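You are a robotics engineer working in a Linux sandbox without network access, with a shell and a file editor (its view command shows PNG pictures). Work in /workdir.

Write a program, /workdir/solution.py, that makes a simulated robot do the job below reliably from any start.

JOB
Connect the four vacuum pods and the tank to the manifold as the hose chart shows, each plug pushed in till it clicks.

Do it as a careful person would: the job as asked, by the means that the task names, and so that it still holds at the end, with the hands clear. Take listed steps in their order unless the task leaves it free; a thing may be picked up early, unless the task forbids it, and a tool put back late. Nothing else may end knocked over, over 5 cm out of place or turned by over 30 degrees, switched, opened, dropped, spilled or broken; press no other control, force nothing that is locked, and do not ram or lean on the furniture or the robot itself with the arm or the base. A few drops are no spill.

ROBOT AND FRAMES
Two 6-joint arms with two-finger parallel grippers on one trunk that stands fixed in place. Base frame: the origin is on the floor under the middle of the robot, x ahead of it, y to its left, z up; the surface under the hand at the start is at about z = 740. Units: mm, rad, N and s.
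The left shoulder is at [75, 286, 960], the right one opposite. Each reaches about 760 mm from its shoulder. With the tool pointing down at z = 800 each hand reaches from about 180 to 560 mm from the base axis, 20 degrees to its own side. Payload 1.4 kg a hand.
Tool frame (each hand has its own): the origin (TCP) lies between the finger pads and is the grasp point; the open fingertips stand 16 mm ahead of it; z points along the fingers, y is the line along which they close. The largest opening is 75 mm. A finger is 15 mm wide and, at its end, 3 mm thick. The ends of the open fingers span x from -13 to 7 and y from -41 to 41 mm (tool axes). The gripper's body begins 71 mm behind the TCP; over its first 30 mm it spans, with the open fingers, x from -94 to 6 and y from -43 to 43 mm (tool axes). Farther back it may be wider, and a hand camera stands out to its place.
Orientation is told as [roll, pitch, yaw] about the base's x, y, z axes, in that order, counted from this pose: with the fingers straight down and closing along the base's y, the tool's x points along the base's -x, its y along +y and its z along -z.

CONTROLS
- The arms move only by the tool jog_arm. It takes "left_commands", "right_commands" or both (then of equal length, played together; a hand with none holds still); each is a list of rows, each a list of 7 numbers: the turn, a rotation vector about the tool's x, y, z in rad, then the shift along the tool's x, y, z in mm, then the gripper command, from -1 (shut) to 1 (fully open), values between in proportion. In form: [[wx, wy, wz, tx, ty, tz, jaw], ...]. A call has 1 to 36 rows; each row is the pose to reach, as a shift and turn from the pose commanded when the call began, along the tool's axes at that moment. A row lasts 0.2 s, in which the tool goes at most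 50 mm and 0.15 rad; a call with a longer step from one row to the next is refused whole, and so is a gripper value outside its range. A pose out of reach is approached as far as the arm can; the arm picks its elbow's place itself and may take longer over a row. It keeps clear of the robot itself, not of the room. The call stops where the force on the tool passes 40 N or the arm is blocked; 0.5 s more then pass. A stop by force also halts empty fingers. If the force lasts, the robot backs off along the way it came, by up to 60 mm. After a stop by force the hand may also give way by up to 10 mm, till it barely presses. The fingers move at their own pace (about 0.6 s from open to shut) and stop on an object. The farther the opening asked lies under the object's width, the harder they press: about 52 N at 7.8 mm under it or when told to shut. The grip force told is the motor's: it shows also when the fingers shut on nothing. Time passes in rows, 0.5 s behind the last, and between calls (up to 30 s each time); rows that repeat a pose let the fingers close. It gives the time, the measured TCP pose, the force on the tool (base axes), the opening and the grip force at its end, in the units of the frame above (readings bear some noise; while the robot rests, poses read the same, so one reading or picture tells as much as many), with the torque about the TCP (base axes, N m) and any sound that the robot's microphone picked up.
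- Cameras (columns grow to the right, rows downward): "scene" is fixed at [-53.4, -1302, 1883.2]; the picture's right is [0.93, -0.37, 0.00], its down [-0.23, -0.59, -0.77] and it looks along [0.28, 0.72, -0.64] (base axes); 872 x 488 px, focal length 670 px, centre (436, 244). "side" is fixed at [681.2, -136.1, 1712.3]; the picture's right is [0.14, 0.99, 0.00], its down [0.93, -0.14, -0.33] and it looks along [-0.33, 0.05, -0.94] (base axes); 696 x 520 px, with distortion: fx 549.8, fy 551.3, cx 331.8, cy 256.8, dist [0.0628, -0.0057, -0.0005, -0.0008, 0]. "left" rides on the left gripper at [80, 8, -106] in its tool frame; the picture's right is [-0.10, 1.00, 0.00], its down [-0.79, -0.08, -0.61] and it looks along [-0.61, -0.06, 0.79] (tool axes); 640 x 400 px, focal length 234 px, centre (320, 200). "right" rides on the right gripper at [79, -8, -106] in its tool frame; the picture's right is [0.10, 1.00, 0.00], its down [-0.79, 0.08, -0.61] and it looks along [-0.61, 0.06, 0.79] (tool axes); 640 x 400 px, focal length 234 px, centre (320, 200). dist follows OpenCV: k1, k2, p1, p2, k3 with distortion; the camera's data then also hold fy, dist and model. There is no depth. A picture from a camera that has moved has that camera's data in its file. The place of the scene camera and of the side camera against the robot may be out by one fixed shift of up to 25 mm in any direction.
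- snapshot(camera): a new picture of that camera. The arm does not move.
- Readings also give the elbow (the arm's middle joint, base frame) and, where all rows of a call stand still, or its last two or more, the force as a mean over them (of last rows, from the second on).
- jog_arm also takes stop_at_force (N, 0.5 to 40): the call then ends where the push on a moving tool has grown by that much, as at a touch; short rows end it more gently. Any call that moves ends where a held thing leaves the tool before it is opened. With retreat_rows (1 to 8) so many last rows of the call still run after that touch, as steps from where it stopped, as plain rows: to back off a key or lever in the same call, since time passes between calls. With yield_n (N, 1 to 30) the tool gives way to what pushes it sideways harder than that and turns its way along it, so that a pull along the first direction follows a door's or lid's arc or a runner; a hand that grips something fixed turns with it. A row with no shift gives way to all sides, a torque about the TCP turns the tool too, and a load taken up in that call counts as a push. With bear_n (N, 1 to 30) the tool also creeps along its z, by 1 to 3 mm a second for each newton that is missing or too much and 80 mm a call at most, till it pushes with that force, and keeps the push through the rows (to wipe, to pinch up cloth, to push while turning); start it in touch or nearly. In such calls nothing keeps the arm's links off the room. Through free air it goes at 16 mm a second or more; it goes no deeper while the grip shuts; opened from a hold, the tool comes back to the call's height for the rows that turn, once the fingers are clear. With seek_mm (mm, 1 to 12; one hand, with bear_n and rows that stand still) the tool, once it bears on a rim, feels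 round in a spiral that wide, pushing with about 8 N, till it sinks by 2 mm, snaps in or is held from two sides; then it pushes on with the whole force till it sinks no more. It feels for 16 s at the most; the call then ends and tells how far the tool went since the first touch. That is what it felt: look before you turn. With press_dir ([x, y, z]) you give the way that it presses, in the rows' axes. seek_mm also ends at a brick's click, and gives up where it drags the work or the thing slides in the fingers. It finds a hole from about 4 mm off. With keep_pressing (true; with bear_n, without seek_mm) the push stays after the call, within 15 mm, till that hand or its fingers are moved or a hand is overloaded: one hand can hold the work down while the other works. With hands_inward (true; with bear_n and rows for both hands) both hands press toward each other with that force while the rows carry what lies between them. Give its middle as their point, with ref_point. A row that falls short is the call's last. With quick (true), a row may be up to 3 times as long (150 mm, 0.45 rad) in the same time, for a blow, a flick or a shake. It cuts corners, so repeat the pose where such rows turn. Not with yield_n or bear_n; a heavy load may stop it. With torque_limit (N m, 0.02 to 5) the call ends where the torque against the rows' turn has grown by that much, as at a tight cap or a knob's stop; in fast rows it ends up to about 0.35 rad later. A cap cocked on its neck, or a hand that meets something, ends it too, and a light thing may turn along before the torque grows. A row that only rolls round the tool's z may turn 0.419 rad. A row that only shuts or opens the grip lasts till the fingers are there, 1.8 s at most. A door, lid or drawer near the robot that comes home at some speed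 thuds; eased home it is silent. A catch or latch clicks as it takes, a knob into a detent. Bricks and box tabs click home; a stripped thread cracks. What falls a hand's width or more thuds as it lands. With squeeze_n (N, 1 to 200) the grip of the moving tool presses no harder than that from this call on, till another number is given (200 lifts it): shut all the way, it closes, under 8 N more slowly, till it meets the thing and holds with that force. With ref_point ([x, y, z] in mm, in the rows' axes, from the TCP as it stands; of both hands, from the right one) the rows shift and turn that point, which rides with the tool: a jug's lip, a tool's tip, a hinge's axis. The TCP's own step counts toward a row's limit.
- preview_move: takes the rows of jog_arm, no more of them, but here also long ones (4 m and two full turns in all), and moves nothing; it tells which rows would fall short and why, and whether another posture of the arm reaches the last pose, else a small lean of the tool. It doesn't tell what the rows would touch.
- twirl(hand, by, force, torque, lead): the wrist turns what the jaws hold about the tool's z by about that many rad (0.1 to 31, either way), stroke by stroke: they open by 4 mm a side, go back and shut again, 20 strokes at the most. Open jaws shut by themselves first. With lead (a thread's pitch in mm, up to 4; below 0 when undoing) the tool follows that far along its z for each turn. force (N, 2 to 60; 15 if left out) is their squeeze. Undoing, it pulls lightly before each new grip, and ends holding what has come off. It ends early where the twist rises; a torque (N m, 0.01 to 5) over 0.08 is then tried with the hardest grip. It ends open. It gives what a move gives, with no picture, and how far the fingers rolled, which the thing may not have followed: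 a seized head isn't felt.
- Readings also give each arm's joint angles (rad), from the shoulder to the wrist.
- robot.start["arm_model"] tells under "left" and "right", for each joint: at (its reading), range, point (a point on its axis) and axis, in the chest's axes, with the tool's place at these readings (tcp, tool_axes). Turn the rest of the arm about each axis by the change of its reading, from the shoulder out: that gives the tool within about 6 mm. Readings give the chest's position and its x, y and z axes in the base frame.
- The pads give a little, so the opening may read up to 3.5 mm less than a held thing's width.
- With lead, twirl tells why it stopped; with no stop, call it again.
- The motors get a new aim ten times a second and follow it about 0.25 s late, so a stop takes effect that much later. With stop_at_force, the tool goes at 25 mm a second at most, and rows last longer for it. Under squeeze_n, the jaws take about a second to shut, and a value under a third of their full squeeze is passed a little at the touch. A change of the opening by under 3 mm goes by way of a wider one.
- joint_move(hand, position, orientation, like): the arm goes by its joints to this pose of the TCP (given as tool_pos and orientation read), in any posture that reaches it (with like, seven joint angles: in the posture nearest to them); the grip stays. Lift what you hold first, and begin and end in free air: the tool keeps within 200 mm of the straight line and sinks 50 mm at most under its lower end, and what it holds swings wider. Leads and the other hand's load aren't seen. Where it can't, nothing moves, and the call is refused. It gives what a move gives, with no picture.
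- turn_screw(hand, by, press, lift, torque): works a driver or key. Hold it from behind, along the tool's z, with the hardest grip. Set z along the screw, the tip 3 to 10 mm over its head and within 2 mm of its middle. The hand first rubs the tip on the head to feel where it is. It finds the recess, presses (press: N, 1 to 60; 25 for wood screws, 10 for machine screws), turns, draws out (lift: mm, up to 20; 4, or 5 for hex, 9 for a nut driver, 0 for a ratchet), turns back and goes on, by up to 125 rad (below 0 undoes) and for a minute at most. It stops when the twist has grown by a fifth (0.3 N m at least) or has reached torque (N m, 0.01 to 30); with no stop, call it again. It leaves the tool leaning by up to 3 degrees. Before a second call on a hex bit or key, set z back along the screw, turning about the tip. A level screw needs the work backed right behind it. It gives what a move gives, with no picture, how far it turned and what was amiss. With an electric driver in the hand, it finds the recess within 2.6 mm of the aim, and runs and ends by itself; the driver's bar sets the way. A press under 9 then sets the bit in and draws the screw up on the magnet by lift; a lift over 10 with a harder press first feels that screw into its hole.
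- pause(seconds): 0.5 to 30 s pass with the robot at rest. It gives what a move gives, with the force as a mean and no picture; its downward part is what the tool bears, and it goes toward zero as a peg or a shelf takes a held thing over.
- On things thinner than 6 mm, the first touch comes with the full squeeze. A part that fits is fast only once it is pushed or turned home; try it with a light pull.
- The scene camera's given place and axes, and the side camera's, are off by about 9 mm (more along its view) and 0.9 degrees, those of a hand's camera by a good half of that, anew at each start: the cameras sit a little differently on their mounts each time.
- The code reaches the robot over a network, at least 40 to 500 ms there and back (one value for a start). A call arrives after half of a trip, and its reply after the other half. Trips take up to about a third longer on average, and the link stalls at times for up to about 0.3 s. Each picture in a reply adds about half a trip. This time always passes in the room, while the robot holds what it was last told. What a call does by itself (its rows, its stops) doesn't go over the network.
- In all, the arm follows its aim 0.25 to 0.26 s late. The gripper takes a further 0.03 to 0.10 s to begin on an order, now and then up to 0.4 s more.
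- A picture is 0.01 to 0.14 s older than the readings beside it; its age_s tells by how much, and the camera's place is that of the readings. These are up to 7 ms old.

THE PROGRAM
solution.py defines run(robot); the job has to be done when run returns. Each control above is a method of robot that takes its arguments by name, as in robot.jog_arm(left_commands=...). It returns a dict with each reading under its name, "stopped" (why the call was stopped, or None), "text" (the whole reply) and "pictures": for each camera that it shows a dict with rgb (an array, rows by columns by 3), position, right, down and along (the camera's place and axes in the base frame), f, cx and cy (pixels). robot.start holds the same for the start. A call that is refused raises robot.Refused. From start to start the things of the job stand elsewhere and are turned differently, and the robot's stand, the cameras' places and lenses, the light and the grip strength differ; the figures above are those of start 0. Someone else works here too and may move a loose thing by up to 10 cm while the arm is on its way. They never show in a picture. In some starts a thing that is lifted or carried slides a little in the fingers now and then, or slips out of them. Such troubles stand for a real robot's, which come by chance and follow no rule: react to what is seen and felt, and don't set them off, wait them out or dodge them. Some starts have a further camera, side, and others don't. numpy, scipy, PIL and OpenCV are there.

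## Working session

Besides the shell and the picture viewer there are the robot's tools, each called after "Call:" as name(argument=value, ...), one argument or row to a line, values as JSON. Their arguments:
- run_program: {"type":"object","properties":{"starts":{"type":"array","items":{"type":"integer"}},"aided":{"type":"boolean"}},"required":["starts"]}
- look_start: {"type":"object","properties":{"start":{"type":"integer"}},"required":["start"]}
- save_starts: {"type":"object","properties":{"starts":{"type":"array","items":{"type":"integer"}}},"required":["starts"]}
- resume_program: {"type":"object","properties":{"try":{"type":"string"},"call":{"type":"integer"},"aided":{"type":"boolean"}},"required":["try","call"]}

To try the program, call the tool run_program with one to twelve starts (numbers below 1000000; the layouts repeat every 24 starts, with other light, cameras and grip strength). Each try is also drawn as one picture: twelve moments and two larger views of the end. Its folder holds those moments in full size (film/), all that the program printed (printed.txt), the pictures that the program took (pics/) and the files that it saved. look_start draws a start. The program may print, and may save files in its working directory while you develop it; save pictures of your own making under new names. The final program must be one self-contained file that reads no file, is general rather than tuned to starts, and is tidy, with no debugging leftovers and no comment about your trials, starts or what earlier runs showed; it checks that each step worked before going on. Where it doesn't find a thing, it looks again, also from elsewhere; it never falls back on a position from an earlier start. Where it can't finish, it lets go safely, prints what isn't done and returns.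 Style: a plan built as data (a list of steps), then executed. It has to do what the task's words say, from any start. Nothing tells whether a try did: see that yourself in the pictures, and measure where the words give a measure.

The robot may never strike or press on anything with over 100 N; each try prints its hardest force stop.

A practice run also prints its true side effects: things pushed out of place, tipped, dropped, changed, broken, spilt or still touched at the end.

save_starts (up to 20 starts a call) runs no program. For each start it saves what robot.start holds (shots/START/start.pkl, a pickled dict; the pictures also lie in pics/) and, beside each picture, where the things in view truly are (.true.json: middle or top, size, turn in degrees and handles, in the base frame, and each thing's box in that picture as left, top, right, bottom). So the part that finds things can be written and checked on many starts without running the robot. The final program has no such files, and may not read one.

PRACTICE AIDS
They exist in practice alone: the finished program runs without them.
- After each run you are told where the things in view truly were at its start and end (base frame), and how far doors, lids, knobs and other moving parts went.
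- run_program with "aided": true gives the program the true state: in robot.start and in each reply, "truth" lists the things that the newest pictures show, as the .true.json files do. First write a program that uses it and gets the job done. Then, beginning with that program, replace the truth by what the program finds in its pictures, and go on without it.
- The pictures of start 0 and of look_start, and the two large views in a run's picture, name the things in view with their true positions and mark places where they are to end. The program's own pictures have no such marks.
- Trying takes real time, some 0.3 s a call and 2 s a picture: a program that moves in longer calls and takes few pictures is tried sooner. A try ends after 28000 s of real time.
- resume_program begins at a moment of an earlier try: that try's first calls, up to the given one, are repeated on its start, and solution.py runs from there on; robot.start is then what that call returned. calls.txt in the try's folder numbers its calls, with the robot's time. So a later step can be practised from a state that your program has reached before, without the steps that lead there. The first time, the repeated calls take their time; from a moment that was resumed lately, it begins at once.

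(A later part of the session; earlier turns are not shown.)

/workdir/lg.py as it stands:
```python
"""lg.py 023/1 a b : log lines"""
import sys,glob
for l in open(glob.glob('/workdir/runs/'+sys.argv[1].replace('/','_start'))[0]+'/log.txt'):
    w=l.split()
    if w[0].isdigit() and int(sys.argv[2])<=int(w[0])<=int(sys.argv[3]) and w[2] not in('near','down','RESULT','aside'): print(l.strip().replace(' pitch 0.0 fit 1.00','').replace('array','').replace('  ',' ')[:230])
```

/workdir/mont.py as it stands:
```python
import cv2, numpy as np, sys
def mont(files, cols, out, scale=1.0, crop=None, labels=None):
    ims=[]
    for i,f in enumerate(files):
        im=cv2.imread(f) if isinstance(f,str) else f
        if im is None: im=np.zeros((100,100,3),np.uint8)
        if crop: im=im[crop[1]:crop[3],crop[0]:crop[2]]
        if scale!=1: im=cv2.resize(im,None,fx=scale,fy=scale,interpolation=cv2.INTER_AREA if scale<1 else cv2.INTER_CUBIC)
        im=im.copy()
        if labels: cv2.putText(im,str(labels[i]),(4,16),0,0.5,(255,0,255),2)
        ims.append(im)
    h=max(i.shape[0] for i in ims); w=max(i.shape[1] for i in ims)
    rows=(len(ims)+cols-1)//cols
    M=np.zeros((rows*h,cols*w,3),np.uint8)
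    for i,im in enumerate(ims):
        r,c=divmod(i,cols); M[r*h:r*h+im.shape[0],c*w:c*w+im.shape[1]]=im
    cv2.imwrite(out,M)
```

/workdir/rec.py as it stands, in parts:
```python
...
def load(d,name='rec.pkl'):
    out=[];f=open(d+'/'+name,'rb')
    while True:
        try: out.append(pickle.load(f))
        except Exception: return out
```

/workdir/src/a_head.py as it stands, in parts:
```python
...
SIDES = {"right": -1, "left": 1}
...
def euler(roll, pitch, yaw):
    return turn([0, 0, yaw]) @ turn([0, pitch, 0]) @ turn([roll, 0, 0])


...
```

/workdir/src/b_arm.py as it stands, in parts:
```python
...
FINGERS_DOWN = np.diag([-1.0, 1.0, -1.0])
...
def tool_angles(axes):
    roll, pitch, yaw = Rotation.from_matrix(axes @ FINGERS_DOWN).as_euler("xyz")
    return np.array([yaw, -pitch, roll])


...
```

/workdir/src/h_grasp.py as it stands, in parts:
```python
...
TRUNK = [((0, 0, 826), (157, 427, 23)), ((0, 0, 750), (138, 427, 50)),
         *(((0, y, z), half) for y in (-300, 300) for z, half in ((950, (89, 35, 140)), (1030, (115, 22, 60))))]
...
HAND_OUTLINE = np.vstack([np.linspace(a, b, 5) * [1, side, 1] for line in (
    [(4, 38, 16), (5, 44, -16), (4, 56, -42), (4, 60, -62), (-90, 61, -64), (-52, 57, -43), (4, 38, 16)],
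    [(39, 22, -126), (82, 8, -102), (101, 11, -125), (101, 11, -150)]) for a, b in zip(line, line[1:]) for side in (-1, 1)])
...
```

```bash
cd /workdir && export OMP_NUM_THREADS=1 && cat > t61.py <<'EOF'
from off import *
import pickle
P=[]
for d in sorted(glob.glob('runs/028*')+glob.glob('runs/030*')+glob.glob('runs/032*')):
    R=load(d)
    for n,(name,kw,r) in enumerate(R):
        for s in SIDES:
            if name=='jog_arm' and f'{s}_commands' in kw:
                P.append((d[5:],n,s,np.array(r[f'{s}_tool_pos']),euler(*r[f'{s}_orientation'])@FINGERS_DOWN,f'{s} hand out of reach' in r['text'],r['text'][:400]))
pickle.dump(P,open('reached.pkl','wb'))
EOF
python t61.py; cat > t62.py <<'EOF'
from off import *
import pickle
P=pickle.load(open('reached.pkl','rb'))
mid,half=np.array(TRUNK).transpose(1,0,2)
o=[]
for d,n,s,p,a,short,text in P:
    D=(np.abs((p+HAND_OUTLINE@a.T)[:,None]-mid)-half).max(2);i,b=np.unravel_index(D.argmin(),D.shape)
    if D.min()<9 or short: o.append((D.min(),d,n,s,p,tool_angles(a),HAND_OUTLINE[i],b,short,p+HAND_OUTLINE[i]@a.T))
print(len(P),len(o))
ok=sorted([x for x in o if not x[8]],key=lambda x:x[0])
for x in ok[:14]+ok[14::12]: print('%.0f'%x[0],*x[1:4],x[4].round(),x[5],x[6].round(),x[7],x[9].round())
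print('refused');print(np.percentile([x[0] for x in o if x[8]],[0,5,25,50,75,95,100]))
for x in o:
    if x[8] and x[1].startswith('032'): print('%.0f'%x[0],*x[1:4],x[4].round(),x[5],x[6].round(),x[7],x[9].round())
EOF
python t62.py
```

```text
15846 482
-13 030_start3 254 right [187.00 112.00 761.00] [1.44 0.46 0.32] [  4.00  58.00 -52.00] 0 [144.00  84.00 820.00]
-13 030_start3 255 right [187.00 113.00 761.00] [1.44 0.46 0.32] [  4.00  58.00 -52.00] 0 [144.00  85.00 820.00]
-12 030_start3 252 right [188.00 113.00 767.00] [1.46 0.46 0.32] [  4.00  56.00 -42.00] 0 [145.00  88.00 817.00]
-12 030_start3 253 right [188.00 113.00 767.00] [1.46 0.47 0.32] [  4.00  56.00 -42.00] 0 [145.00  89.00 817.00]
-10 030_start47 432 right [188.00  46.00 764.00] [1.57 0.58 0.32] [-38.00  52.00 -28.00] 0 [147.00  54.00 821.00]
-9 030_start1 564 left [189.00 -21.00 764.00] [-1.43  0.58 -0.36] [  4.00 -57.00 -47.00] 0 [148.00  12.00 816.00]
-9 030_start47 430 right [189.00  48.00 770.00] [1.58 0.59 0.33] [-38.00  52.00 -28.00] 0 [148.00  54.00 827.00]
-9 030_start1 565 left [190.00 -22.00 764.00] [-1.42  0.58 -0.37] [  4.00 -57.00 -47.00] 0 [148.00  11.00 816.00]
-8 030_start47 433 right [189.00  47.00 764.00] [1.56 0.59 0.33] [-38.00  52.00 -28.00] 0 [149.00  55.00 821.00]
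-8 030_start47 431 right [189.00  48.00 769.00] [1.58 0.59 0.32] [-38.00  52.00 -28.00] 0 [149.00  55.00 826.00]
-8 030_start27 425 right [179.00 114.00 769.00] [1.32 0.38 0.59] [  4.00  50.00 -29.00] 0 [149.00  97.00 816.00]
-8 030_start27 424 right [179.00 114.00 770.00] [1.32 0.38 0.59] [  4.00  50.00 -29.00] 0 [149.00  97.00 816.00]
-8 028_start27 328 left [187.00 -57.00 764.00] [-1.65  0.55 -0.40] [-38.00 -52.00 -28.00] 0 [149.00 -62.00 824.00]
-7 028_start27 327 left [188.00 -55.00 764.00] [-1.66  0.54 -0.40] [-38.00 -52.00 -28.00] 0 [150.00 -61.00 823.00]
-7 030_start1 563 left [192.00 -21.00 771.00] [-1.44  0.59 -0.36] [  4.00 -56.00 -42.00] 0 [150.00  10.00 817.00]
-4 030_start4 316 left [ 192.00 -136.00  769.00] [-1.44  0.52 -0.41] [  4.00 -56.00 -42.00] 0 [ 153.00 -107.00  819.00]
-2 028_start25 299 left [ 195.00 -111.00  770.00] [-1.76  0.59 -0.35] [-24.00 -48.00 -14.00] 0 [ 155.00 -107.00  807.00]
-1 030_start1 240 right [ 327.00 -381.00  810.00] [-0.01  0.74  0.02] [ 101.00   11.00 -144.00] 0 [ 156.00 -371.00  848.00]
-1 032_start25 108 left [331.00  69.00 775.00] [-0.03  0.71  0.02] [ 101.00  -11.00 -150.00] 0 [156.00  61.00 823.00]
-0 030_start1 560 left [198.00 -28.00 784.00] [-1.48  0.58 -0.35] [  4.00 -56.00 -42.00] 0 [157.00   4.00 831.00]
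0 030_start3 454 left [211.00 107.00 813.00] [-1.47  0.13  0.00] [  4.00 -53.00 -36.00] 0 [157.00 110.00 848.00]
1 030_start1 464 left [224.00  70.00 758.00] [-1.65  0.14 -0.01] [-90.00 -61.00 -64.00] 0 [158.00  -5.00 835.00]
1 028_start38 482 left [220.00   1.00 763.00] [-1.81  0.62 -0.02] [-71.00 -59.00 -54.00] 0 [158.00 -10.00 849.00]
2 030_start3 385 left [209.00 107.00 818.00] [-1.48  0.13  0.00] [  4.00 -50.00 -29.00] 0 [159.00 111.00 846.00]
2 030_start3 512 left [210.00  60.00 816.00] [-1.47  0.13 -0.01] [  4.00 -53.00 -36.00] 0 [156.00  64.00 851.00]
2 028_start46 314 left [ 215.00 -129.00  799.00] [-1.86  0.67  0.08] [-38.00 -52.00 -28.00] 0 [ 159.00 -127.00  841.00]
2 032_start47 220 left [331.00 219.00 777.00] [ 0.09  0.65 -0.08] [ 101.00   11.00 -150.00] 0 [159.00 226.00 834.00]
3 032_start49 250 right [ 326.00 -110.00  809.00] [ 0.04  0.68 -0.04] [ 101.00   11.00 -138.00] 0 [ 160.00 -100.00  852.00]
4 030_start1 320 right [208.00 160.00 763.00] [1.21 0.46 0.33] [  4.00  60.00 -62.00] 0 [161.00 137.00 831.00]
5 028_start47 114 left [331.00 340.00 776.00] [ 0.09  0.61 -0.10] [ 101.00   11.00 -150.00] 0 [162.00 350.00 840.00]
5 032_start3 112 left [328.00 274.00 813.00] [ 0.03  0.69 -0.02] [ 101.00   11.00 -138.00] 0 [162.00 282.00 854.00]
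6 030_start8 286 left [206.00  -7.00 765.00] [-1.45  0.62 -0.34] [  4.00 -56.00 -42.00] 0 [163.00  25.00 810.00]
6 030_start1 66 right [334.00 -33.00 776.00] [ 0.02  0.65 -0.02] [ 101.00   11.00 -150.00] 0 [163.00 -22.00 835.00]
7 032_start71 39 left [332.00 339.00 778.00] [ 0.08  0.60 -0.08] [ 101.00   11.00 -150.00] 0 [164.00 348.00 844.00]
7 032_start25 33 right [ 332.00 -328.00  775.00] [ 0.01  0.60 -0.01] [ 101.00   11.00 -150.00] 0 [ 164.00 -318.00  841.00]
7 030_start47 168 left [329.00 218.00 777.00] [ 0.08  0.54 -0.06] [ 101.00   11.00 -150.00] 0 [164.00 226.00 852.00]
8 028_start25 274 left [331.00 259.00 816.00] [-0.00  0.70 -0.01] [ 101.00  -11.00 -138.00] 0 [165.00 249.00 856.00]
8 030_start3 365 left [214.00  -8.00 835.00] [-1.64  0.15 -0.00] [-24.00 -48.00 -14.00] 0 [165.00 -26.00 852.00]
8 030_start47 286 right [193.00 -20.00 835.00] [-0.61 -0.18  0.02] [  5.00 -47.00 -22.00] 0 [165.00 -58.00 857.00]
8 032_start47 88 right [ 329.00 -205.00  818.00] [ 0.02  0.70 -0.03] [ 101.00   11.00 -138.00] 0 [ 163.00 -194.00  857.00]
9 032_start47 634 left [331.00  41.00 774.00] [ 0.07  0.55 -0.04] [ 101.00   11.00 -150.00] 0 [166.00  47.00 848.00]
refused
[-12.64  -1.76   1.41  10.06  12.47  47.57 108.42]
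43 032_start25 357 right [227.00 -72.00 765.00] [-0.02 -0.43 -0.02] [  82.00    8.00 -102.00] 0 [195.00 -61.00 892.00]
46 032_start25 369 right [236.00 -21.00 766.00] [-0.02 -0.42 -0.02] [  82.00   -8.00 -102.00] 0 [203.00 -26.00 893.00]
44 032_start27 266 left [230.00  71.00 766.00] [ 0.06 -0.43  0.04] [  82.00   -8.00 -102.00] 0 [199.00  57.00 893.00]
50 032_start27 321 left [239.00  24.00 766.00] [ 0.06 -0.43  0.04] [  82.00    8.00 -102.00] 0 [207.00  26.00 893.00]
52 032_start51 332 left [244.00  25.00 766.00] [ 0.06 -0.43  0.05] [  87.00    9.00 -108.00] 0 [209.00  27.00 901.00]
12 032_start51 583 right [261.00  65.00 768.00] [ 0.46  0.15 -0.03] [  87.00    9.00 -108.00] 0 [164.00  30.00 861.00]
```

```bash
cd /workdir && export OMP_NUM_THREADS=1 && python lg.py 032/27 256 268 | cut -c1-330; python lg.py 032/47 150 166 | cut -c1-330;python lg.py 032/3 234 246 | cut -c1-330; python - <<'EOF'
import pickle
P=pickle.load(open('/workdir/reached.pkl','rb'))
for d,n,s,p,a,short,text in P:
    if short and d.startswith('032'): print(d,n,text[:330])
EOF
```

```text
258 445 seen black (305 304 95 0.81) (337 -217 -91 0.80); yellow (184 115 91 0.67) (300 -387 -74 0.81)
258 445 option TANK 14.05 10 Piece [-10.4 88.0  0.0  0.0]
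258 445 option IN 12.85 10 Piece [ 4.8 -55.8  0.0  0.0]
258 445 option POD 1 7.10 15 Piece [76.0 0.0 0.0 0.0]
258 445 MOVE yellow POD 1 left Rake yellow [184.6 70.8 747.4] yaw 90.8 TO [76.0 0.0 0.0 0.0] 7.10
260 457 high yellow [184.6 70.8 747.4] yaw 90.8 pitch 0.0 fit 0.84 (-0.35, 13)
266 464 STOPPED [('left hand out of reach, approached as far as the arm can', "row 1 (row 1: the arm can't take that pose from this posture; short by 0.0 mm and 0.07 rad)")] [([232.6, 71.2, 766.9,  0.0, -0.4,  0.0])]
267 466 MISS [('left', ([232.6, 71.2, 880.0,  0.0, -0.4,  0.0]), ([ 13.8,  1.8, -10.1]))]
268 468 resync left [ 17.5 -27.3 -4.1 47.3  2.5 12.9]
153 222 seen red (205 230 106 0.73) (310 -278 -85 0.74); black (224 437 80 0.68) (197 -87 -95 0.72); yellow
153 222 option POD 3 14.95 6 Plug None
153 222 option A 9.85 6 Piece [55.0 0.0 0.0 0.0]
153 222 MOVE red A left Rake red [260.5 101.6 747.4] yaw 109.7 TO [55.0 0.0 0.0 0.0] 9.85
155 228 high red [260.5 101.6 747.4] yaw 104.0 pitch 0.0 fit 0.85 (-0.35, 13)
159 233 MISS [('left', ([296.1, 103.0, 761.4,  0.0, -0.4,  0.0]), ([-17.2,  1.8,  7.6]))]
162 235 MISS [('left', ([279.3, 105.5, 880.0,  0.0, -0.5,  0.0]), ([ 20.3, -3.6, -14.5]))]
165 238 seen red (208 218 120 0.69) (310 -284 -91 0.72); black (228 435 71 0.68) (199 -87 -89 0.71); yellow
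165 238 option POD 3 17.74 6 Plug None
165 238 option A 10.00 8 Plug [88.9 86.0 0.0 -0.5]
165 238 MOVE red A left Plug red [208.0 218.0 747.4] yaw 120.0 pitch 0.0 fit 0.69 TO [88.9 86.0 0.0 -0.5] 10.00
234 476 seen black (302 475 86 0.81) (337 -47 -80 0.81); yellow (190 115 95 0.77) (302 -387 -75 0.81)
234 476 option TANK 13.85 10 Piece [-11.1 81.9  0.0  0.0]
234 476 option POD 1 7.10 15 Piece [70.0 0.0 0.0 0.0]
234 476 MOVE yellow POD 1 left Rake yellow [192.3 70.9 747.4] yaw 90.8 TO [70.0 0.0 0.0 0.0] 7.10
236 490 high yellow [189.3 70.8 747.4] yaw 90.8 pitch 0.0 fit 0.85 (-0.35, 13)
243 501 MISS [('left', ([231.2, 72.1, 880.0,  0.0, -0.4,  0.0]), ([ 14.7, -1.9, -10.6]))]
246 503 seen black (302 472 86 0.81) (335 -48 -80 0.78); yellow (302 -392 -69 0.82)
246 503 option TANK 13.85 10 Piece [-11.1 81.9  0.0  0.0]
246 503 MOVE black TANK right Piece black [318.2 61.2 747.4] yaw 97.7 TO [-11.1 81.9  0.0  0.0] 13.85
032_start25 357 t: 610.2|right hand out of reach, approached as far as the arm can: row 1 (row 1: the arm can't take that pose from this posture; short by 0.0 mm and 0.052 rad)|right joints allow a turn about the tool's z of: [1.396, -2.269]
032_start25 369 t: 629.2|right hand out of reach, approached as far as the arm can: row 1 (row 1: the arm can't take that pose from this posture; short by 0.0 mm and 0.052 rad)|right joints allow a turn about the tool's z of: [1.222, -2.967]
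032_start27 266 t: 464.3|left hand out of reach, approached as far as the arm can: row 1 (row 1: the arm can't take that pose from this posture; short by 0.0 mm and 0.07 rad)|left joints allow a turn about the tool's z of: [2.618, -1.396]
032_start27 321 t: 581.4|left hand out of reach, approached as far as the arm can: row 1 (row 1: the arm can't take that pose from this posture; short by 0.0 mm and 0.07 rad)|left joints allow a turn about the tool's z of: [2.967, -1.222]
032_start51 332 t: 615.4|left hand out of reach, approached as far as the arm can: row 1 (row 1: the arm can't take that pose from this posture; short by 0.0 mm and 0.052 rad)|left joints allow a turn about the tool's z of: [2.967, -1.222]
032_start51 583 t: 1039.2|right hand out of reach, approached as far as the arm can: row 5 (row 5: the arm would meet the robot's body; short by 3.0 mm and 0.07 rad)|right joints allow a turn about the tool's z of: [0.0, -1.745]
```

```bash
cd /workdir && export OMP_NUM_THREADS=1 && cat lg.py; cat hg.py; for k in 3 27 49 47 51 25; do echo == $k; grep -A12 'MOVE.*Rake' runs/032_start$k/log.txt | grep -E 'Rake|high|down|MISS|seen' | cut -c1-210 | sed -E 's/pitch 0.0 //; s/ 747.4//' | head -24; done
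```

```text
"""lg.py 023/1 a b : log lines"""
import sys,glob
for l in open(glob.glob('/workdir/runs/'+sys.argv[1].replace('/','_start'))[0]+'/log.txt'):
    w=l.split()
    if w[0].isdigit() and int(sys.argv[2])<=int(w[0])<=int(sys.argv[3]) and w[2] not in('near','down','RESULT','aside'): print(l.strip().replace(' pitch 0.0 fit 1.00','').replace('array','').replace('  ',' ')[:230])
"""hg.py 026/1:n,n : crop round the fingertips (upright)"""
from off import *
ims=[];lab=[]
for a in sys.argv[1:]:
    r,ns=a.split(':');V=views(r.replace('/','_start'))
    for n in map(int,ns.split(',')):
        n=min(m for m in V if m>=n);v=mkview(V[n]);c=v.project(v.tool_place+v.tool_axes@[0,0,12])
        ims.append(zoom(v,c,(84,100),2.2)[::-1,::-1].copy());lab.append('%s:%d'%(r[4:],n))
mont(ims,lab,8) if False else None
for im,l in zip(ims,lab): cv2.putText(im,l,(2,12),0,.45,(255,0,255),1)
while len(ims)%8: ims.append(0*ims[0])
cv2.imwrite('v/a.png',np.vstack([np.hstack(ims[k:k+8]) for k in range(0,len(ims),8)]))
== 3
234 476 MOVE yellow POD 1 left Rake yellow [192.3  70.9] yaw 90.8 fit 1.00 TO [70.0  0.0  0.0  0.0] 7.10
236 490 high yellow [189.3  70.8] yaw 90.8 fit 0.85 (-0.35, 13)
239 495 down [-4.1  2.5  4.2] [176.0  70.8 758.0   0.0  -0.3   0.0]
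243 501 MISS [('left', array([231.2,  72.1, 880.0,   0.0,  -0.4,   0.0]), array([ 14.7,  -1.9, -10.6]))]
246 503 seen black (302 472 86 0.81) (335 -48 -80 0.78); yellow (302 -392 -69 0.82) 
248 518 high black [321.1  61.6] yaw 97.7 fit 0.84 (0.15, 0, 0, False)
253 526 down [0.2 0.0 1.0] TRUE 333 -50 748 t88
258 534 MISS [('right', array([308.7, 137.5, 880.0,   1.7,   0.1,   0.0]), array([-4.5, 13.2, -1.0]))]
279 579 MOVE yellow POD 1 left Rake yellow [207.0  24.2] yaw 100.0 fit 1.00 TO [69.0  0.0  0.0  0.0] 8.30
281 597 high yellow [206.0  24.0] yaw 105.7 fit 0.86 (-0.35, 13)
284 602 down [-0.0  2.4  4.6] [188.5  24.0 758.0   0.0  -0.3   0.0]
285 604 MISS [('left', array([257.5,  26.4, 762.6,   0.0,  -0.4,   0.0]), array([-12.4,  -1.2,   1.7]))]
288 608 MISS [('left', array([245.1,  25.3, 880.0,   0.0,  -0.4,   0.0]), array([12.9, -1.7, -9.6]))]
291 610 seen black (294 493 85 0.81) (340 -26 -80 0.74); yellow (208 115 95 0.78) (301 -395 -69 0.81) 
293 631 high black [323.1  67.2] yaw 97.2 fit 0.84 (0.15, 0, 0, False)
298 639 down [-0.3  0.2  1.1] TRUE 334 -29 748 t90
== 27
258 445 MOVE yellow POD 1 left Rake yellow [184.6  70.8] yaw 90.8 fit 1.00 TO [76.0  0.0  0.0  0.0] 7.10
260 457 high yellow [184.6  70.8] yaw 90.8 fit 0.84 (-0.35, 13)
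263 461 down [-2.3  0.8  4.3] [171.4  70.8 758.0   0.0  -0.3   0.0]
267 466 MISS [('left', array([232.6,  71.2, 880.0,   0.0,  -0.4,   0.0]), array([ 13.8,   1.8, -10.1]))]
270 468 seen black (305 303 95 0.81) (339 -219 -86 0.80); yellow (190 114 100 0.80) (301 -393 -69 0.81) 
272 483 high black [312.0 270.8] yaw -87.4 fit 0.77 (0.15, 0, 0, False)
313 564 MOVE yellow POD 1 left Rake yellow [205.0  24.2] yaw 100.0 fit 1.00 TO [71.0  0.0  0.0  0.0] 8.30
315 573 high yellow [204.0  24.0] yaw 105.7 fit 0.87 (-0.35, 13)
318 577 down [-1.4  3.9  4.4] [186.5  24.0 758.0   0.0  -0.3   0.0]
322 583 MISS [('left', array([241.7,  24.0, 880.0,   0.0,  -0.4,   0.0]), array([ 13.8,  -2.8, -10.2]))]
325 586 seen black (331 305 86 0.81) (341 -216 -85 0.81); yellow (203 111 95 0.79) (301 -399 -69 0.81) 
327 605 high black [326.9 -89.8] yaw 95.4 fit 0.84 (0.15, 0, 0, False)
332 611 down [ 0.6  0.4 -0.4] TRUE 339 -218 748 t89
400 767 MOVE yellow POD 1 left Rake yellow [199.3 114.9] yaw 90.8 fit 1.00 TO [63.0  0.0  0.0  0.0] 7.10
402 780 high yellow [195.3 114.8] yaw 90.8 fit 0.87 (-0.35, 13)
405 784 down [-2.8  2.1  4.2] [182.0 114.8 758.0   0.0  -0.3   0.0]
412 791 seen black (334 353 75 0.79) (319 -164 -80 0.74); yellow (196 153 95 0.59) (290 -357 -69 0.83) 
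414 808 high black [308.5 -99.7] yaw 101.8 fit 0.84 (0.15, 0, 0, False)
419 814 down [-0.3 -0.5  1.0] TRUE 317 -164 747 t90
== 49
303 685 MOVE yellow POD 1 left Rake yellow [201.5 124.0] yaw 81.7 fit 1.00 TO [56.0  0.0  0.0  0.0] 7.10
305 705 high yellow [203.4 123.7] yaw 87.4 fit 0.88 (-0.35, 13)
308 710 down [-1.8  3.6  4.1] [189.7 123.7 758.0   0.0  -0.3   0.0]
312 716 MISS [('left', array([236.2, 125.6, 880.0,   0.0,  -0.4,   0.0]), array([12.1, -2.4, -8.7]))]
315 718 seen blue (294 225 125 0.73); black (267 260 100 0.78) (337 -256 -89 0.81); yellow (256 163 75 0.85) (266 -342 -65 0.82) 
317 744 high black [283.7 199.2] yaw -84.6 fit 0.84 (0.15, 0, 0, False)
322 752 down [-1.4  1.2  0.9] TRUE 276 258 748 t91
== 47
153 222 MOVE red A left Rake red [260.5 101.6] yaw 109.7 fit 1.00 TO [55.0  0.0  0.0  0.0] 9.85
155 228 high red [260.5 101.6] yaw 104.0 fit 0.85 (-0.35, 13)
158 231 down [-2.5  1.4  3.4] [243.5 101.6 758.0   0.0  -0.3   0.0]
159 233 MISS [('left', array([296.1, 103.0, 761.4,   0.0,  -0.4,   0.0]), array([-17.2,   1.8,   7.6]))]
162 235 MISS [('left', array([279.3, 105.5, 880.0,   0.0,  -0.5,   0.0]), array([ 20.3,  -3.6, -14.5]))]
165 238 seen red (208 218 120 0.69) (310 -284 -91 0.72); black (228 435 71 0.68) (199 -87 -89 0.71); yellow  
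167 244 high red [207.0 217.0] yaw 124.6 fit 0.70 (-0.2, 0, -0.3, True)
172 250 down [-0.9  0.5  4.0] TRUE 209 216 747 t90
232 328 MOVE black TANK right Rake black [197.4 -42.9] yaw -90.8 fit 1.00 TO [61.0  0.0  0.0  0.0] 15.52
234 333 high black [193.4 -42.8] yaw -85.1 fit 0.84 (-0.35, 13)
237 336 down [-0.8 -3.1  7.2] [179.0 -42.8 758.0   0.0  -0.3   0.0]
241 340 MISS [('right', array([228.1, -44.1, 880.0,  -0.0,  -0.4,  -0.0]), array([10.3,  0.9, -8.0]))]
244 342 seen black (233 -87 -89 0.73); yellow  
247 346 seen black (233 -87 -89 0.73); yellow  
250 348 seen black (224 432 75 0.78) (233 -87 -89 0.73); yellow (178 318 94 0.79) (196 -197 -105 0.75) 
252 357 high black [219.2 400.2] yaw -108.6 fit 0.82 (0.15, 0, 0.3, True)
257 362 down [-0.5 -0.8  1.1] TRUE 224 429 747 t90
359 552 MOVE yellow POD 1 left Rake yellow [180.9 271.9] yaw 90.8 fit 1.00 TO [82.0  0.0  0.0  0.0] 7.10
361 560 high yellow [181.9 271.9] yaw 90.8 fit 0.86 (-0.5, 13)
364 564 down [-5.6  0.6  4.2] [168.7 271.9 758.0   0.0  -0.5   0.0]
368 568 MISS [('left', array([241.9, 274.4, 880.0,   0.0,  -0.5,   0.0]), array([10.4, -0.2, -8.3]))]
371 570 seen black (272 81 55 0.58) (247 19 -114 0.72); yellow (244 326 75 0.84) OUT POD 3 dx6
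374 574 seen black (272 81 55 0.58) (247 19 -114 0.72); yellow (244 326 75 0.84) OUT POD 3 dx6
376 581 high yellow [247.0 327.0] yaw 75.4 fit 0.80 (0.6108652381980153, 0, 0, False)
== 51
254 449 MOVE yellow POD 1 left Rake yellow [192.3  70.9] yaw 90.8 fit 1.00 TO [70.0  0.0  0.0  0.0] 7.10
256 462 high yellow [190.3  70.9] yaw 90.8 fit 0.85 (-0.35, 13)
259 466 down [-2.5  1.1  4.5] [177.0  70.9 758.0   0.0  -0.3   0.0]
263 471 MISS [('left', array([233.9,  70.2, 880.0,   0.0,  -0.4,   0.0]), array([14.2, -1.3, -7.3]))]
266 473 seen black (298 388 95 0.81) (337 -130 -89 0.77); yellow (196 112 91 0.58) (302 -393 -69 0.82) 
268 490 high black [336.0 -84.7] yaw 88.5 fit 0.84 (0.15, 0, 0, False)
273 496 down [ 0.5 -0.8 -0.6] TRUE 333 -133 747 t90
324 599 MOVE yellow POD 1 left Rake yellow [211.2  23.2] yaw 100.6 fit 1.00 TO [64.0  0.0  0.0  0.0] 8.30
326 608 high yellow [211.2  23.2] yaw 100.6 fit 0.87 (-0.35, 13)
329 612 down [-1.1  3.6  4.4] [195.2  23.2 758.0   0.0  -0.3   0.0]
336 619 seen black (287 456 105 0.80) (348 -54 -75 0.81); yellow (199 111 100 0.76) (301 -396 -71 0.82) 
338 630 high yellow [ 292.6 -369.3 ] yaw 118.3 fit 0.68 (0.15, 0, 0, True)
343 636 down [-0.7  1.1  0.8] TRUE 299 -398 747 t90
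402 748 MOVE yellow POD 1 right Rake yellow [181.9 138.2] yaw 75.4 fit 1.00 TO [67.0  0.0  0.0  0.0] 7.10
404 756 high yellow [185.7 137.2] yaw 75.4 fit 0.88 (-0.35, 13)
407 760 down [-0.3 -2.2  5.3] [168.6 137.2 758.0   0.0  -0.3   0.0]
411 764 MISS [('right', array([225.1, 140.7, 880.0,  -0.0,  -0.4,  -0.0]), array([ 19.8,  15.9, -10.9]))]
414 768 seen black (281 535 100 0.57) (347 25 -66 0.67); yellow (230 192 75 0.80) (302 -298 -55 0.83) OUT A dx6
417 772 seen black (281 535 100 0.57) (347 25 -66 0.67); yellow (230 192 75 0.80) (302 -298 -55 0.83) OUT A dx6
419 783 high yellow [230.0 192.0] yaw 75.4 fit 0.80 (-0.2, 0, 0, False)
463 849 MOVE yellow B right Rake yellow [196.0 -20.8] yaw -90.8 fit 1.00 TO [63.0  0.0  0.0  0.0] 7.10
465 854 high yellow [195.0 -20.8] yaw -90.8 fit 0.89 (-0.35, 13)
468 858 down [-2.4 -1.8  4.2] [181.8 -20.8 758.0   0.0  -0.3   0.0]
475 866 seen black (347 27 -71 0.69); yellow (199 -64 -95 0.80) OUT A dx6
== 25
281 461 MOVE yellow POD 1 left Rake yellow [199.3 118.5] yaw 80.0 fit 1.00 TO [53.0  0.0  0.0  0.0] 7.10
283 469 high yellow [198.3 118.6] yaw 80.0 fit 0.85 (-0.35, 13)
286 473 down [-1.9  2.6  4.7] [182.5 118.6 758.0   0.0  -0.3   0.0]
290 478 MISS [('left', array([224.2, 121.3, 880.0,   0.0,  -0.4,   0.0]), array([14.3, -4.0, -8.2]))]
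293 480 seen black (274 365 80 0.80) (356 -137 -65 0.81); yellow (236 164 71 0.78) (266 -346 -65 0.81) OUT POD 3 dx6
295 495 high black [ 345.2 -106.7 ] yaw 117.8 fit 0.76 (0.15, 0, 0, False)
300 501 down [-0.6 -0.3  0.4] TRUE 354 -137 748 t91
349 595 MOVE yellow B right Rake yellow [191.2 -66.1] yaw -81.7 fit 1.00 TO [64.0  0.0  0.0  0.0] 7.10
351 603 high yellow [192.2 -66.0] yaw -87.4 fit 0.87 (-0.35, 13)
354 607 down [-3.2 -2.6  3.8] [178.5 -66.0 758.0   0.0  -0.3   0.0]
358 612 MISS [('right', array([229.1, -67.8, 880.0,  -0.0,  -0.4,  -0.0]), array([10.9,  1.3, -9.5]))]
361 614 seen black (273 367 80 0.81) (352 -138 -65 0.79); yellow (208 -109 -89 0.83) OUT POD 3 dx6
361 614 MOVE yellow B right Rake yellow [208.6 -16.9] yaw -93.8 fit 1.00 TO [52.0  0.0  0.0  0.0] 8.30
363 622 high yellow [210.6 -17.0] yaw -93.8 fit 0.88 (-0.35, 13)
366 626 down [ 0.1 -2.4  5.1] [196.5 -17.0 758.0   0.0  -0.3   0.0]
370 631 MISS [('right', array([238.0, -16.3, 880.0,  -0.0,  -0.4,  -0.0]), array([10.5,  2.7, -9.0]))]
373 633 seen black (272 366 80 0.80) (351 -136 -74 0.78); yellow (218 -107 -85 0.80) OUT POD 3 dx6
375 653 high yellow [ 216.0 -105.0 ] yaw -93.8 fit 0.67 (0.15, 0, 0.3, True)
```

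```bash
cd /workdir && export OMP_NUM_THREADS=1 && cat pv.py; python pv.py 032/3:238,241 032/27:262,265 032/49:307,310
```

```text
"""pv.py 023/1:208,210 ... whole views, upright"""
from off import *
ims=[];lab=[];k=1
for a in sys.argv[1:]:
    r,ns=a.split(':');V=views(r.replace('/','_start'))
    for n in ns.split(','):
        n=min(m for m in V if m>=int(n));v=mkview(V[n]);ims.append(cv2.resize(bgr(v)[::-1,::-1][90:].copy(),None,fx=.8,fy=.8,interpolation=cv2.INTER_AREA));lab.append(f'{r[4:]}:{n}{v.arm.side[0]}')
mont(ims,3,'v/a.png',labels=lab)
```

View /workdir/v/a.png

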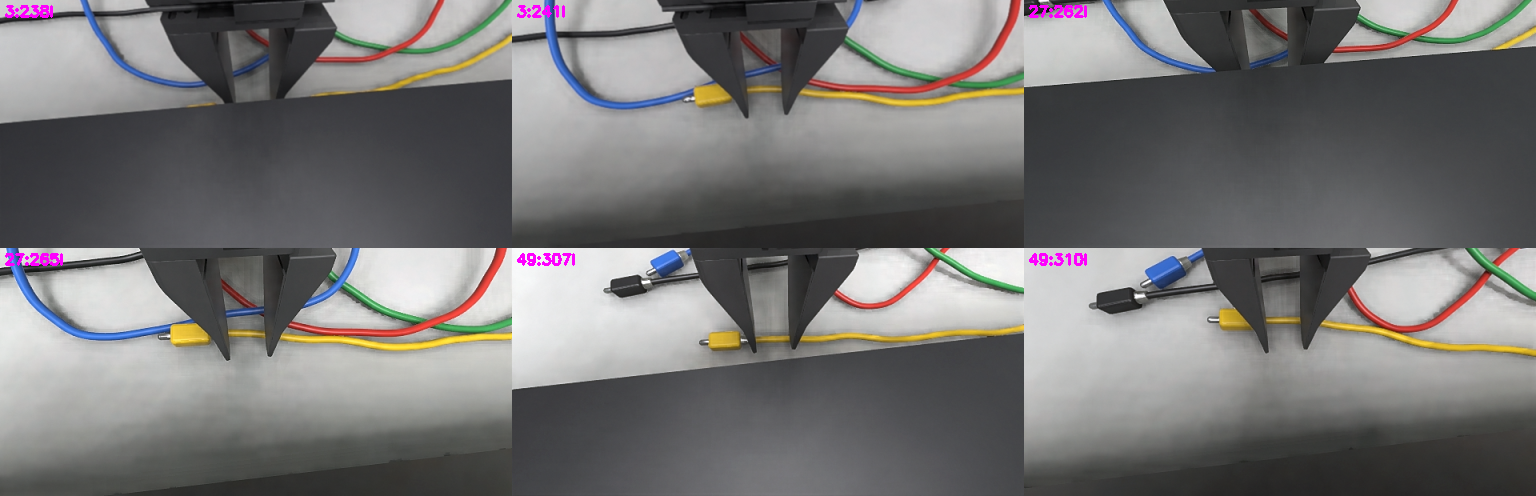

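```bash
cd /workdir && export OMP_NUM_THREADS=1 && cat runs/031*/solution.py | tail -60; ls runs/031*; cat t53.py | head -30
```

```text
    def check_ports(self):
        """Looks along the row, and counts a port as open again if its plug is gone."""
        *_, bench = self.inspect([])
        self.map.filled -= {port for port in self.map.filled if bench.vacant(self.colours[port], port)}
        log("CHECK", self.map.open_ports)  #D

    def execute(self, plan):
        """Makes the plan's connections, then goes over them once more."""
        for _ in range(MOST_MOVES):
            pending = [step for step in plan if step.port not in self.map.filled]
            unproved = [port for port in PORTS if port not in self.proved and self.tries[port] < 4]
            if self.body.robot.t > 1100: break  #D
            self.body.heard = ""
            if pending:
                self.make(*self.choose(pending))
            elif unproved:
                self.prove(min(unproved, key=lambda port: (self.tries[port], self.clicks[port][0].side)))
            else:
                return
            if "pop" in self.body.heard:
                self.proved.clear()
                self.check_ports()
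        raise Unfinished("too many attempts failed")


def run(robot):
    robot = begin(robot)  #D
    job = Job(robot)
    try:
        job.execute(job.make_plan())
    except Unfinished as reason:
        print(f"Not done: {reason}; still open: {', '.join(job.map.open_ports)}")
    job.spread(*PARKED)
    [job.body.look(arm) for arm in job.arms]  #D
    log("END", job.map.open_ports, sum(job.tries.values()), unseated(job.map))  #D


def run(robot):
    import re,pickle
    robot=begin(robot)
    job=Job(robot);body=job.body;out=[]
    rng=np.random.default_rng(int(abs(robot.start['right_tool_pos'][0])*1000+abs(robot.start['left_tool_pos'][1])*10))
    job.spread(*PARKED)
    for arm in job.arms:
      s=SIDES[arm.side]
      job.spread(*PARKED)
      body.travel({a:[pose_at([350,200*SIDES[a.side],900])] if a is arm else [mirrored(a,300,480,1020,0)] for a in job.arms})
      o,oa=arm.chain.pose(arm.aim);n=0
      while n<330:
        y=s*rng.uniform(-200,520);z=rng.choice([rng.uniform(745,765),rng.uniform(765,860)])
        yaw=rng.uniform(-2.3,2.3) if rng.random()<.5 else rng.choice([-1,1])*rng.uniform(.3,1.9)
        tilt=rng.choice([rng.uniform(-.7,.75),.61,.15]);roll=rng.choice([0,rng.uniform(-.6,.6)]);op=rng.choice([10,28,50])
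        if not(arm.chain.reaches(np.r_[200,y,z,yaw,tilt,roll]) and arm.chain.reaches(np.r_[280,y,z,yaw,tilt,roll])): continue
        xs=list(range(262,137,-4))
        poses=[np.r_[360,(y+200*s)/2,880,yaw/2,tilt/2,0],np.r_[340,y,z+30,yaw,tilt,roll],np.r_[300,y,z,yaw,tilt,roll]]+[np.r_[x,y,z,yaw,tilt,roll] for x in xs]
        rows=[np.r_[turn_of(oa.T@tool_axes(*q[3:])),(q[:3]-o)@oa,2*op/75-1].tolist() for q in poses]
        try: r=robot.preview_move(**{arm.side+'_commands':rows})['text']
        except robot.Refused as e: r='REF '+str(e)
        out.append((arm.side,op,np.array(poses),r));n+=1
    pickle.dump(out,open('edge.pkl','wb'))
runs/031_start1:
calls.txt
edge.pkl
film
film.png
log.txt
pics
printed.txt
rec.pkl
solution.py
views.pkl

runs/031_start27:
calls.txt
edge.pkl
film
film.png
log.txt
pics
printed.txt
rec.pkl
solution.py
views.pkl

runs/031_start3:
calls.txt
edge.pkl
film
film.png
log.txt
pics
printed.txt
rec.pkl
solution.py
views.pkl

runs/031_start47:
calls.txt
edge.pkl
film
film.png
log.txt
pics
printed.txt
rec.pkl
solution.py
views.pkl
from off import *
import pickle,glob,re
D=[]
why=Counter()
for f in glob.glob('runs/031*/edge.pkl'):
    for side,op,poses,r in pickle.load(open(f,'rb')):
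        m=re.search(r'\(row (\d+): ([^;]*); short by ([\d.]+) mm and ([\d.]+) rad',r)
        if not m: why[r[:60]]+=1; D.append((side,op,poses[-1],'free',0)) if 'short' not in r and 'REF' not in r else 0; continue
        k=int(m[1]);why[m[2],min(k,4)]+=1
        if k>=4 and 'body' in m[2]: D.append((side,op,poses[k-1],'hit',float(m[3])))
print(why)
pickle.dump(D,open('edge2.pkl','wb'))
H=np.array([np.r_[d[2],d[1],d[4],SIDES[d[0]]] for d in D if d[3]=='hit'])
print(len(H),np.percentile(H[:,7],[5,25,50,75,95]))
```

```bash
cd /workdir && export OMP_NUM_THREADS=1 && cat > t61.py <<'EOF'
from off import *
import pickle
P=[]
for d in sorted(glob.glob('runs/026*')+glob.glob('runs/028*')+glob.glob('runs/030*')+glob.glob('runs/032*')):
    R=load(d)
    for n,(name,kw,r) in enumerate(R):
        for s in SIDES:
            if name=='jog_arm' and f'{s}_commands' in kw:
                P.append((d[5:],n,s,np.array(r[f'{s}_tool_pos']),euler(*r[f'{s}_orientation'])@FINGERS_DOWN,f'{s} hand out of reach' in r['text'],r['text'][:400],R[n-1][2][f'{s}_finger_gap'],r[f'{s}_finger_gap']))
pickle.dump(P,open('reached.pkl','wb'))
EOF
python t61.py; cat > t62.py <<'EOF'
from off import *
import pickle,re
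P=pickle.load(open('reached.pkl','rb'))
mid,half=np.array(TRUNK).transpose(1,0,2)
line=lambda L:np.vstack([np.linspace(a,b,5) for a,b in zip(L,L[1:])])
F=line([(4, 38, 16), (5, 44, -16), (4, 56, -42), (4, 60, -62), (-90, 61, -64), (-52, 57, -43), (4, 38, 16)])
C=line([(39, 22, -126), (82, 8, -102), (101, 11, -125), (101, 11, -150)])
B=line([(6,43,-71),(-94,43,-71)])
def hull(g):
    h=np.vstack([F-[0,(75-g)/2,0],C,B]);return np.vstack([h,h*[1,-1,1]])
o=[]
for d,n,s,p,a,short,text,g0,g1 in P:
    if p[0]>400: continue
    H=hull(g0)
    D=(np.abs((p+H@a.T)[:,None]-mid)-half).max(2);i,b=np.unravel_index(D.argmin(),D.shape)
    if D.min()<9 or short: o.append((D.min(),d,n,s,p,tool_angles(a),H[i],b,short and 'body' in text,p+H[i]@a.T,g0,g1,short,re.findall(r'short by ([\d.]+) mm and ([\d.]+)',text)))
np.set_printoptions(floatmode='maxprec')
ok=sorted([x for x in o if not x[12]],key=lambda x:x[0])
print(len(ok),np.histogram([x[0] for x in ok if x[6][0]>50],np.arange(-12,11,3))[0],np.histogram([x[0] for x in ok if x[6][0]<50],np.arange(-12,11,3))[0])
for x in [x for x in ok if x[6][0]<50][:14]: print('%.0f'%x[0],*x[1:4],x[4].round(),x[5],x[6].round(),x[7],x[9].round(),x[10:12])
rf=sorted([x for x in o if x[8]],key=lambda x:x[0])
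print('refused',len(rf),np.percentile([x[0] for x in rf],[0,5,25,50,75,95,100]))
for x in rf[::9]: print('%.0f'%x[0],*x[1:4],x[4].round(),x[5],x[6].round(),x[7],x[9].round(),x[10:12],x[13])
EOF
python t62.py
```

```text
Traceback (most recent call last):
  File "/workdir/t61.py", line 9, in <module>
    P.append((d[5:],n,s,np.array(r[f'{s}_tool_pos']),euler(*r[f'{s}_orientation'])@FINGERS_DOWN,f'{s} hand out of reach' in r['text'],r['text'][:400],R[n-1][2][f'{s}_finger_gap'],r[f'{s}_finger_gap']))
                                                                                                                                                      ~~~~~~~~~^^^^^^^^^^^^^^^^^^^
KeyError: 'right_finger_gap'
Traceback (most recent call last):
  File "/workdir/t62.py", line 12, in <module>
    for d,n,s,p,a,short,text,g0,g1 in P:
        ^^^^^^^^^^^^^^^^^^^^^^^^^^
ValueError: not enough values to unpack (expected 9, got 7)
```

```bash
cd /workdir && export OMP_NUM_THREADS=1 && sed -i "s/R\[n-1\]\[2\]\[f'{s}_finger_gap'\]/next(x[2][f'{s}_finger_gap'] for x in R[n-1::-1] if f'{s}_finger_gap' in x[2])/" t61.py && python t61.py && python t62.py
```

```text
176 [ 0  1  5 22 40 42 60] [0 0 0 0 0 0 6]
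6 030_start3 254 right [187. 112. 761.] [1.44 0.46 0.32] [  6.  43. -71.] 0 [163.  74. 831.] (20.6, 20.7)
6 030_start3 255 right [187. 113. 761.] [1.44 0.46 0.32] [  6.  43. -71.] 0 [163.  75. 831.] (20.7, 14.1)
8 030_start3 475 left [214.  50. 839.] [-1.63  0.13  0.  ] [-24. -48. -14.] 0 [165.  30. 855.] (75.1, 49.8)
8 030_start3 252 right [188. 113. 767.] [1.46 0.46 0.32] [  6.  43. -71.] 0 [165.  73. 837.] (30.9, 30.9)
8 030_start3 253 right [188. 113. 767.] [1.46 0.47 0.32] [  6.  43. -71.] 0 [165.  74. 837.] (30.9, 20.6)
9 026_start23 323 right [196. -51. 833.] [1.31 0.45 0.59] [ 4. 25. 16.] 0 [166. -47. 832.] (49.7, 49.7)
refused 168 [ 2.31  7.83  9.55 10.73 12.53 14.64 37.43]
2 030_start3 583 left [179. 266. 887.] [-0.03 -0.23  0.02] [ 101.   11. -125.] 5 [ 110.  276. 1032.] (50.1, 50.1) [('16.0', '0.017')]
8 026_start23 288 right [195. -93. 850.] [1.33 0.15 0.53] [ 4. 25. 16.] 0 [165. -90. 849.] (49.8, 49.8) [('6.0', '0.0')]
9 030_start3 529 right [212. -15. 812.] [ 1.48  0.13 -0.02] [  4.  44. -47.] 0 [166. -21. 858.] (49.7, 28.2) [('16.0', '0.0')]
9 030_start1 365 left [ 213. -136.  793.] [-1.7   0.61  0.01] [-52. -44. -43.] 0 [ 166. -148.  858.] (50.0, 28.0) [('9.0', '0.0')]
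9 030_start47 273 right [201. 138. 809.] [1.34 0.59 0.33] [  4.  44. -47.] 0 [166. 109. 856.] (50.0, 30.1) [('16.0', '0.017')]
10 030_start3 349 left [210. 105. 817.] [-1.48  0.13 -0.  ] [  4. -43. -42.] 0 [166. 111. 859.] (49.4, 27.6) [('22.0', '0.0')]
10 030_start47 613 left [184. 165. 872.] [ 0.41 -0.42  0.02] [ 4. 25. 16.] 0 [164. 184. 859.] (49.7, 49.7) [('27.0', '0.035')]
10 030_start47 403 left [188. 166. 868.] [ 0.49 -0.43  0.02] [ 4. 25. 16.] 0 [167. 184. 856.] (49.5, 49.5) [('19.0', '0.017')]
10 030_start27 430 right [195. -46. 873.] [ 0.54 -0.39 -0.05] [ 4. 38. 16.] 0 [167. -19. 858.] (74.8, 49.8) [('23.0', '0.035')]
11 030_start47 415 left [186. 117. 872.] [ 0.56 -0.42  0.02] [ 4. 25. 16.] 0 [164. 134. 860.] (49.3, 49.3) [('22.0', '0.035')]
11 030_start3 491 left [211.  -8. 847.] [-1.55  0.13  0.  ] [  5. -43.  -8.] 0 [168.  -3. 854.] (75.1, 49.9) [('12.0', '0.0')]
11 026_start23 158 right [207.  57. 866.] [1.57 0.16 0.28] [ 4. 38. 16.] 0 [166.  54. 860.] (74.9, 49.9) [('15.0', '0.017')]
12 030_start3 390 right [214. -16. 841.] [ 1.47  0.11 -0.03] [-24.  47. -14.] 0 [169.  11. 856.] (74.8, 50.0) [('5.0', '0.0')]
12 030_start3 399 left [208. -34. 860.] [-1.79  0.56 -0.03] [  4. -41.   0.] 0 [169. -21. 859.] (74.8, 49.9) [('13.0', '0.017')]
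13 026_start1 315 right [202. 120. 855.] [1.32 0.41 0.61] [ 4. 38. 16.] 0 [161. 124. 862.] (74.6, 49.8) [('13.0', '0.0')]
13 030_start1 356 left [ 213. -133.  797.] [-1.78  0.61  0.01] [-20. -48. -62.] 0 [ 170. -104.  860.] (49.6, 27.6) [('10.0', '0.0')]
14 026_start23 322 right [196. -50. 858.] [1.31 0.44 0.57] [ 4. 38. 16.] 0 [156. -46. 863.] (74.8, 49.7) [('18.0', '0.0')]
14 030_start47 377 left [179. 267. 876.] [-0.26 -0.4  -0.01] [  4. -38.  16.] 0 [160. 232. 863.] (74.7, 49.7) [('23.0', '0.035')]
15 030_start47 456 left [179.  71. 876.] [ 0.32 -0.42  0.01] [ 4. 38. 16.] 0 [158. 104. 864.] (74.3, 49.5) [('20.0', '0.017')]
```

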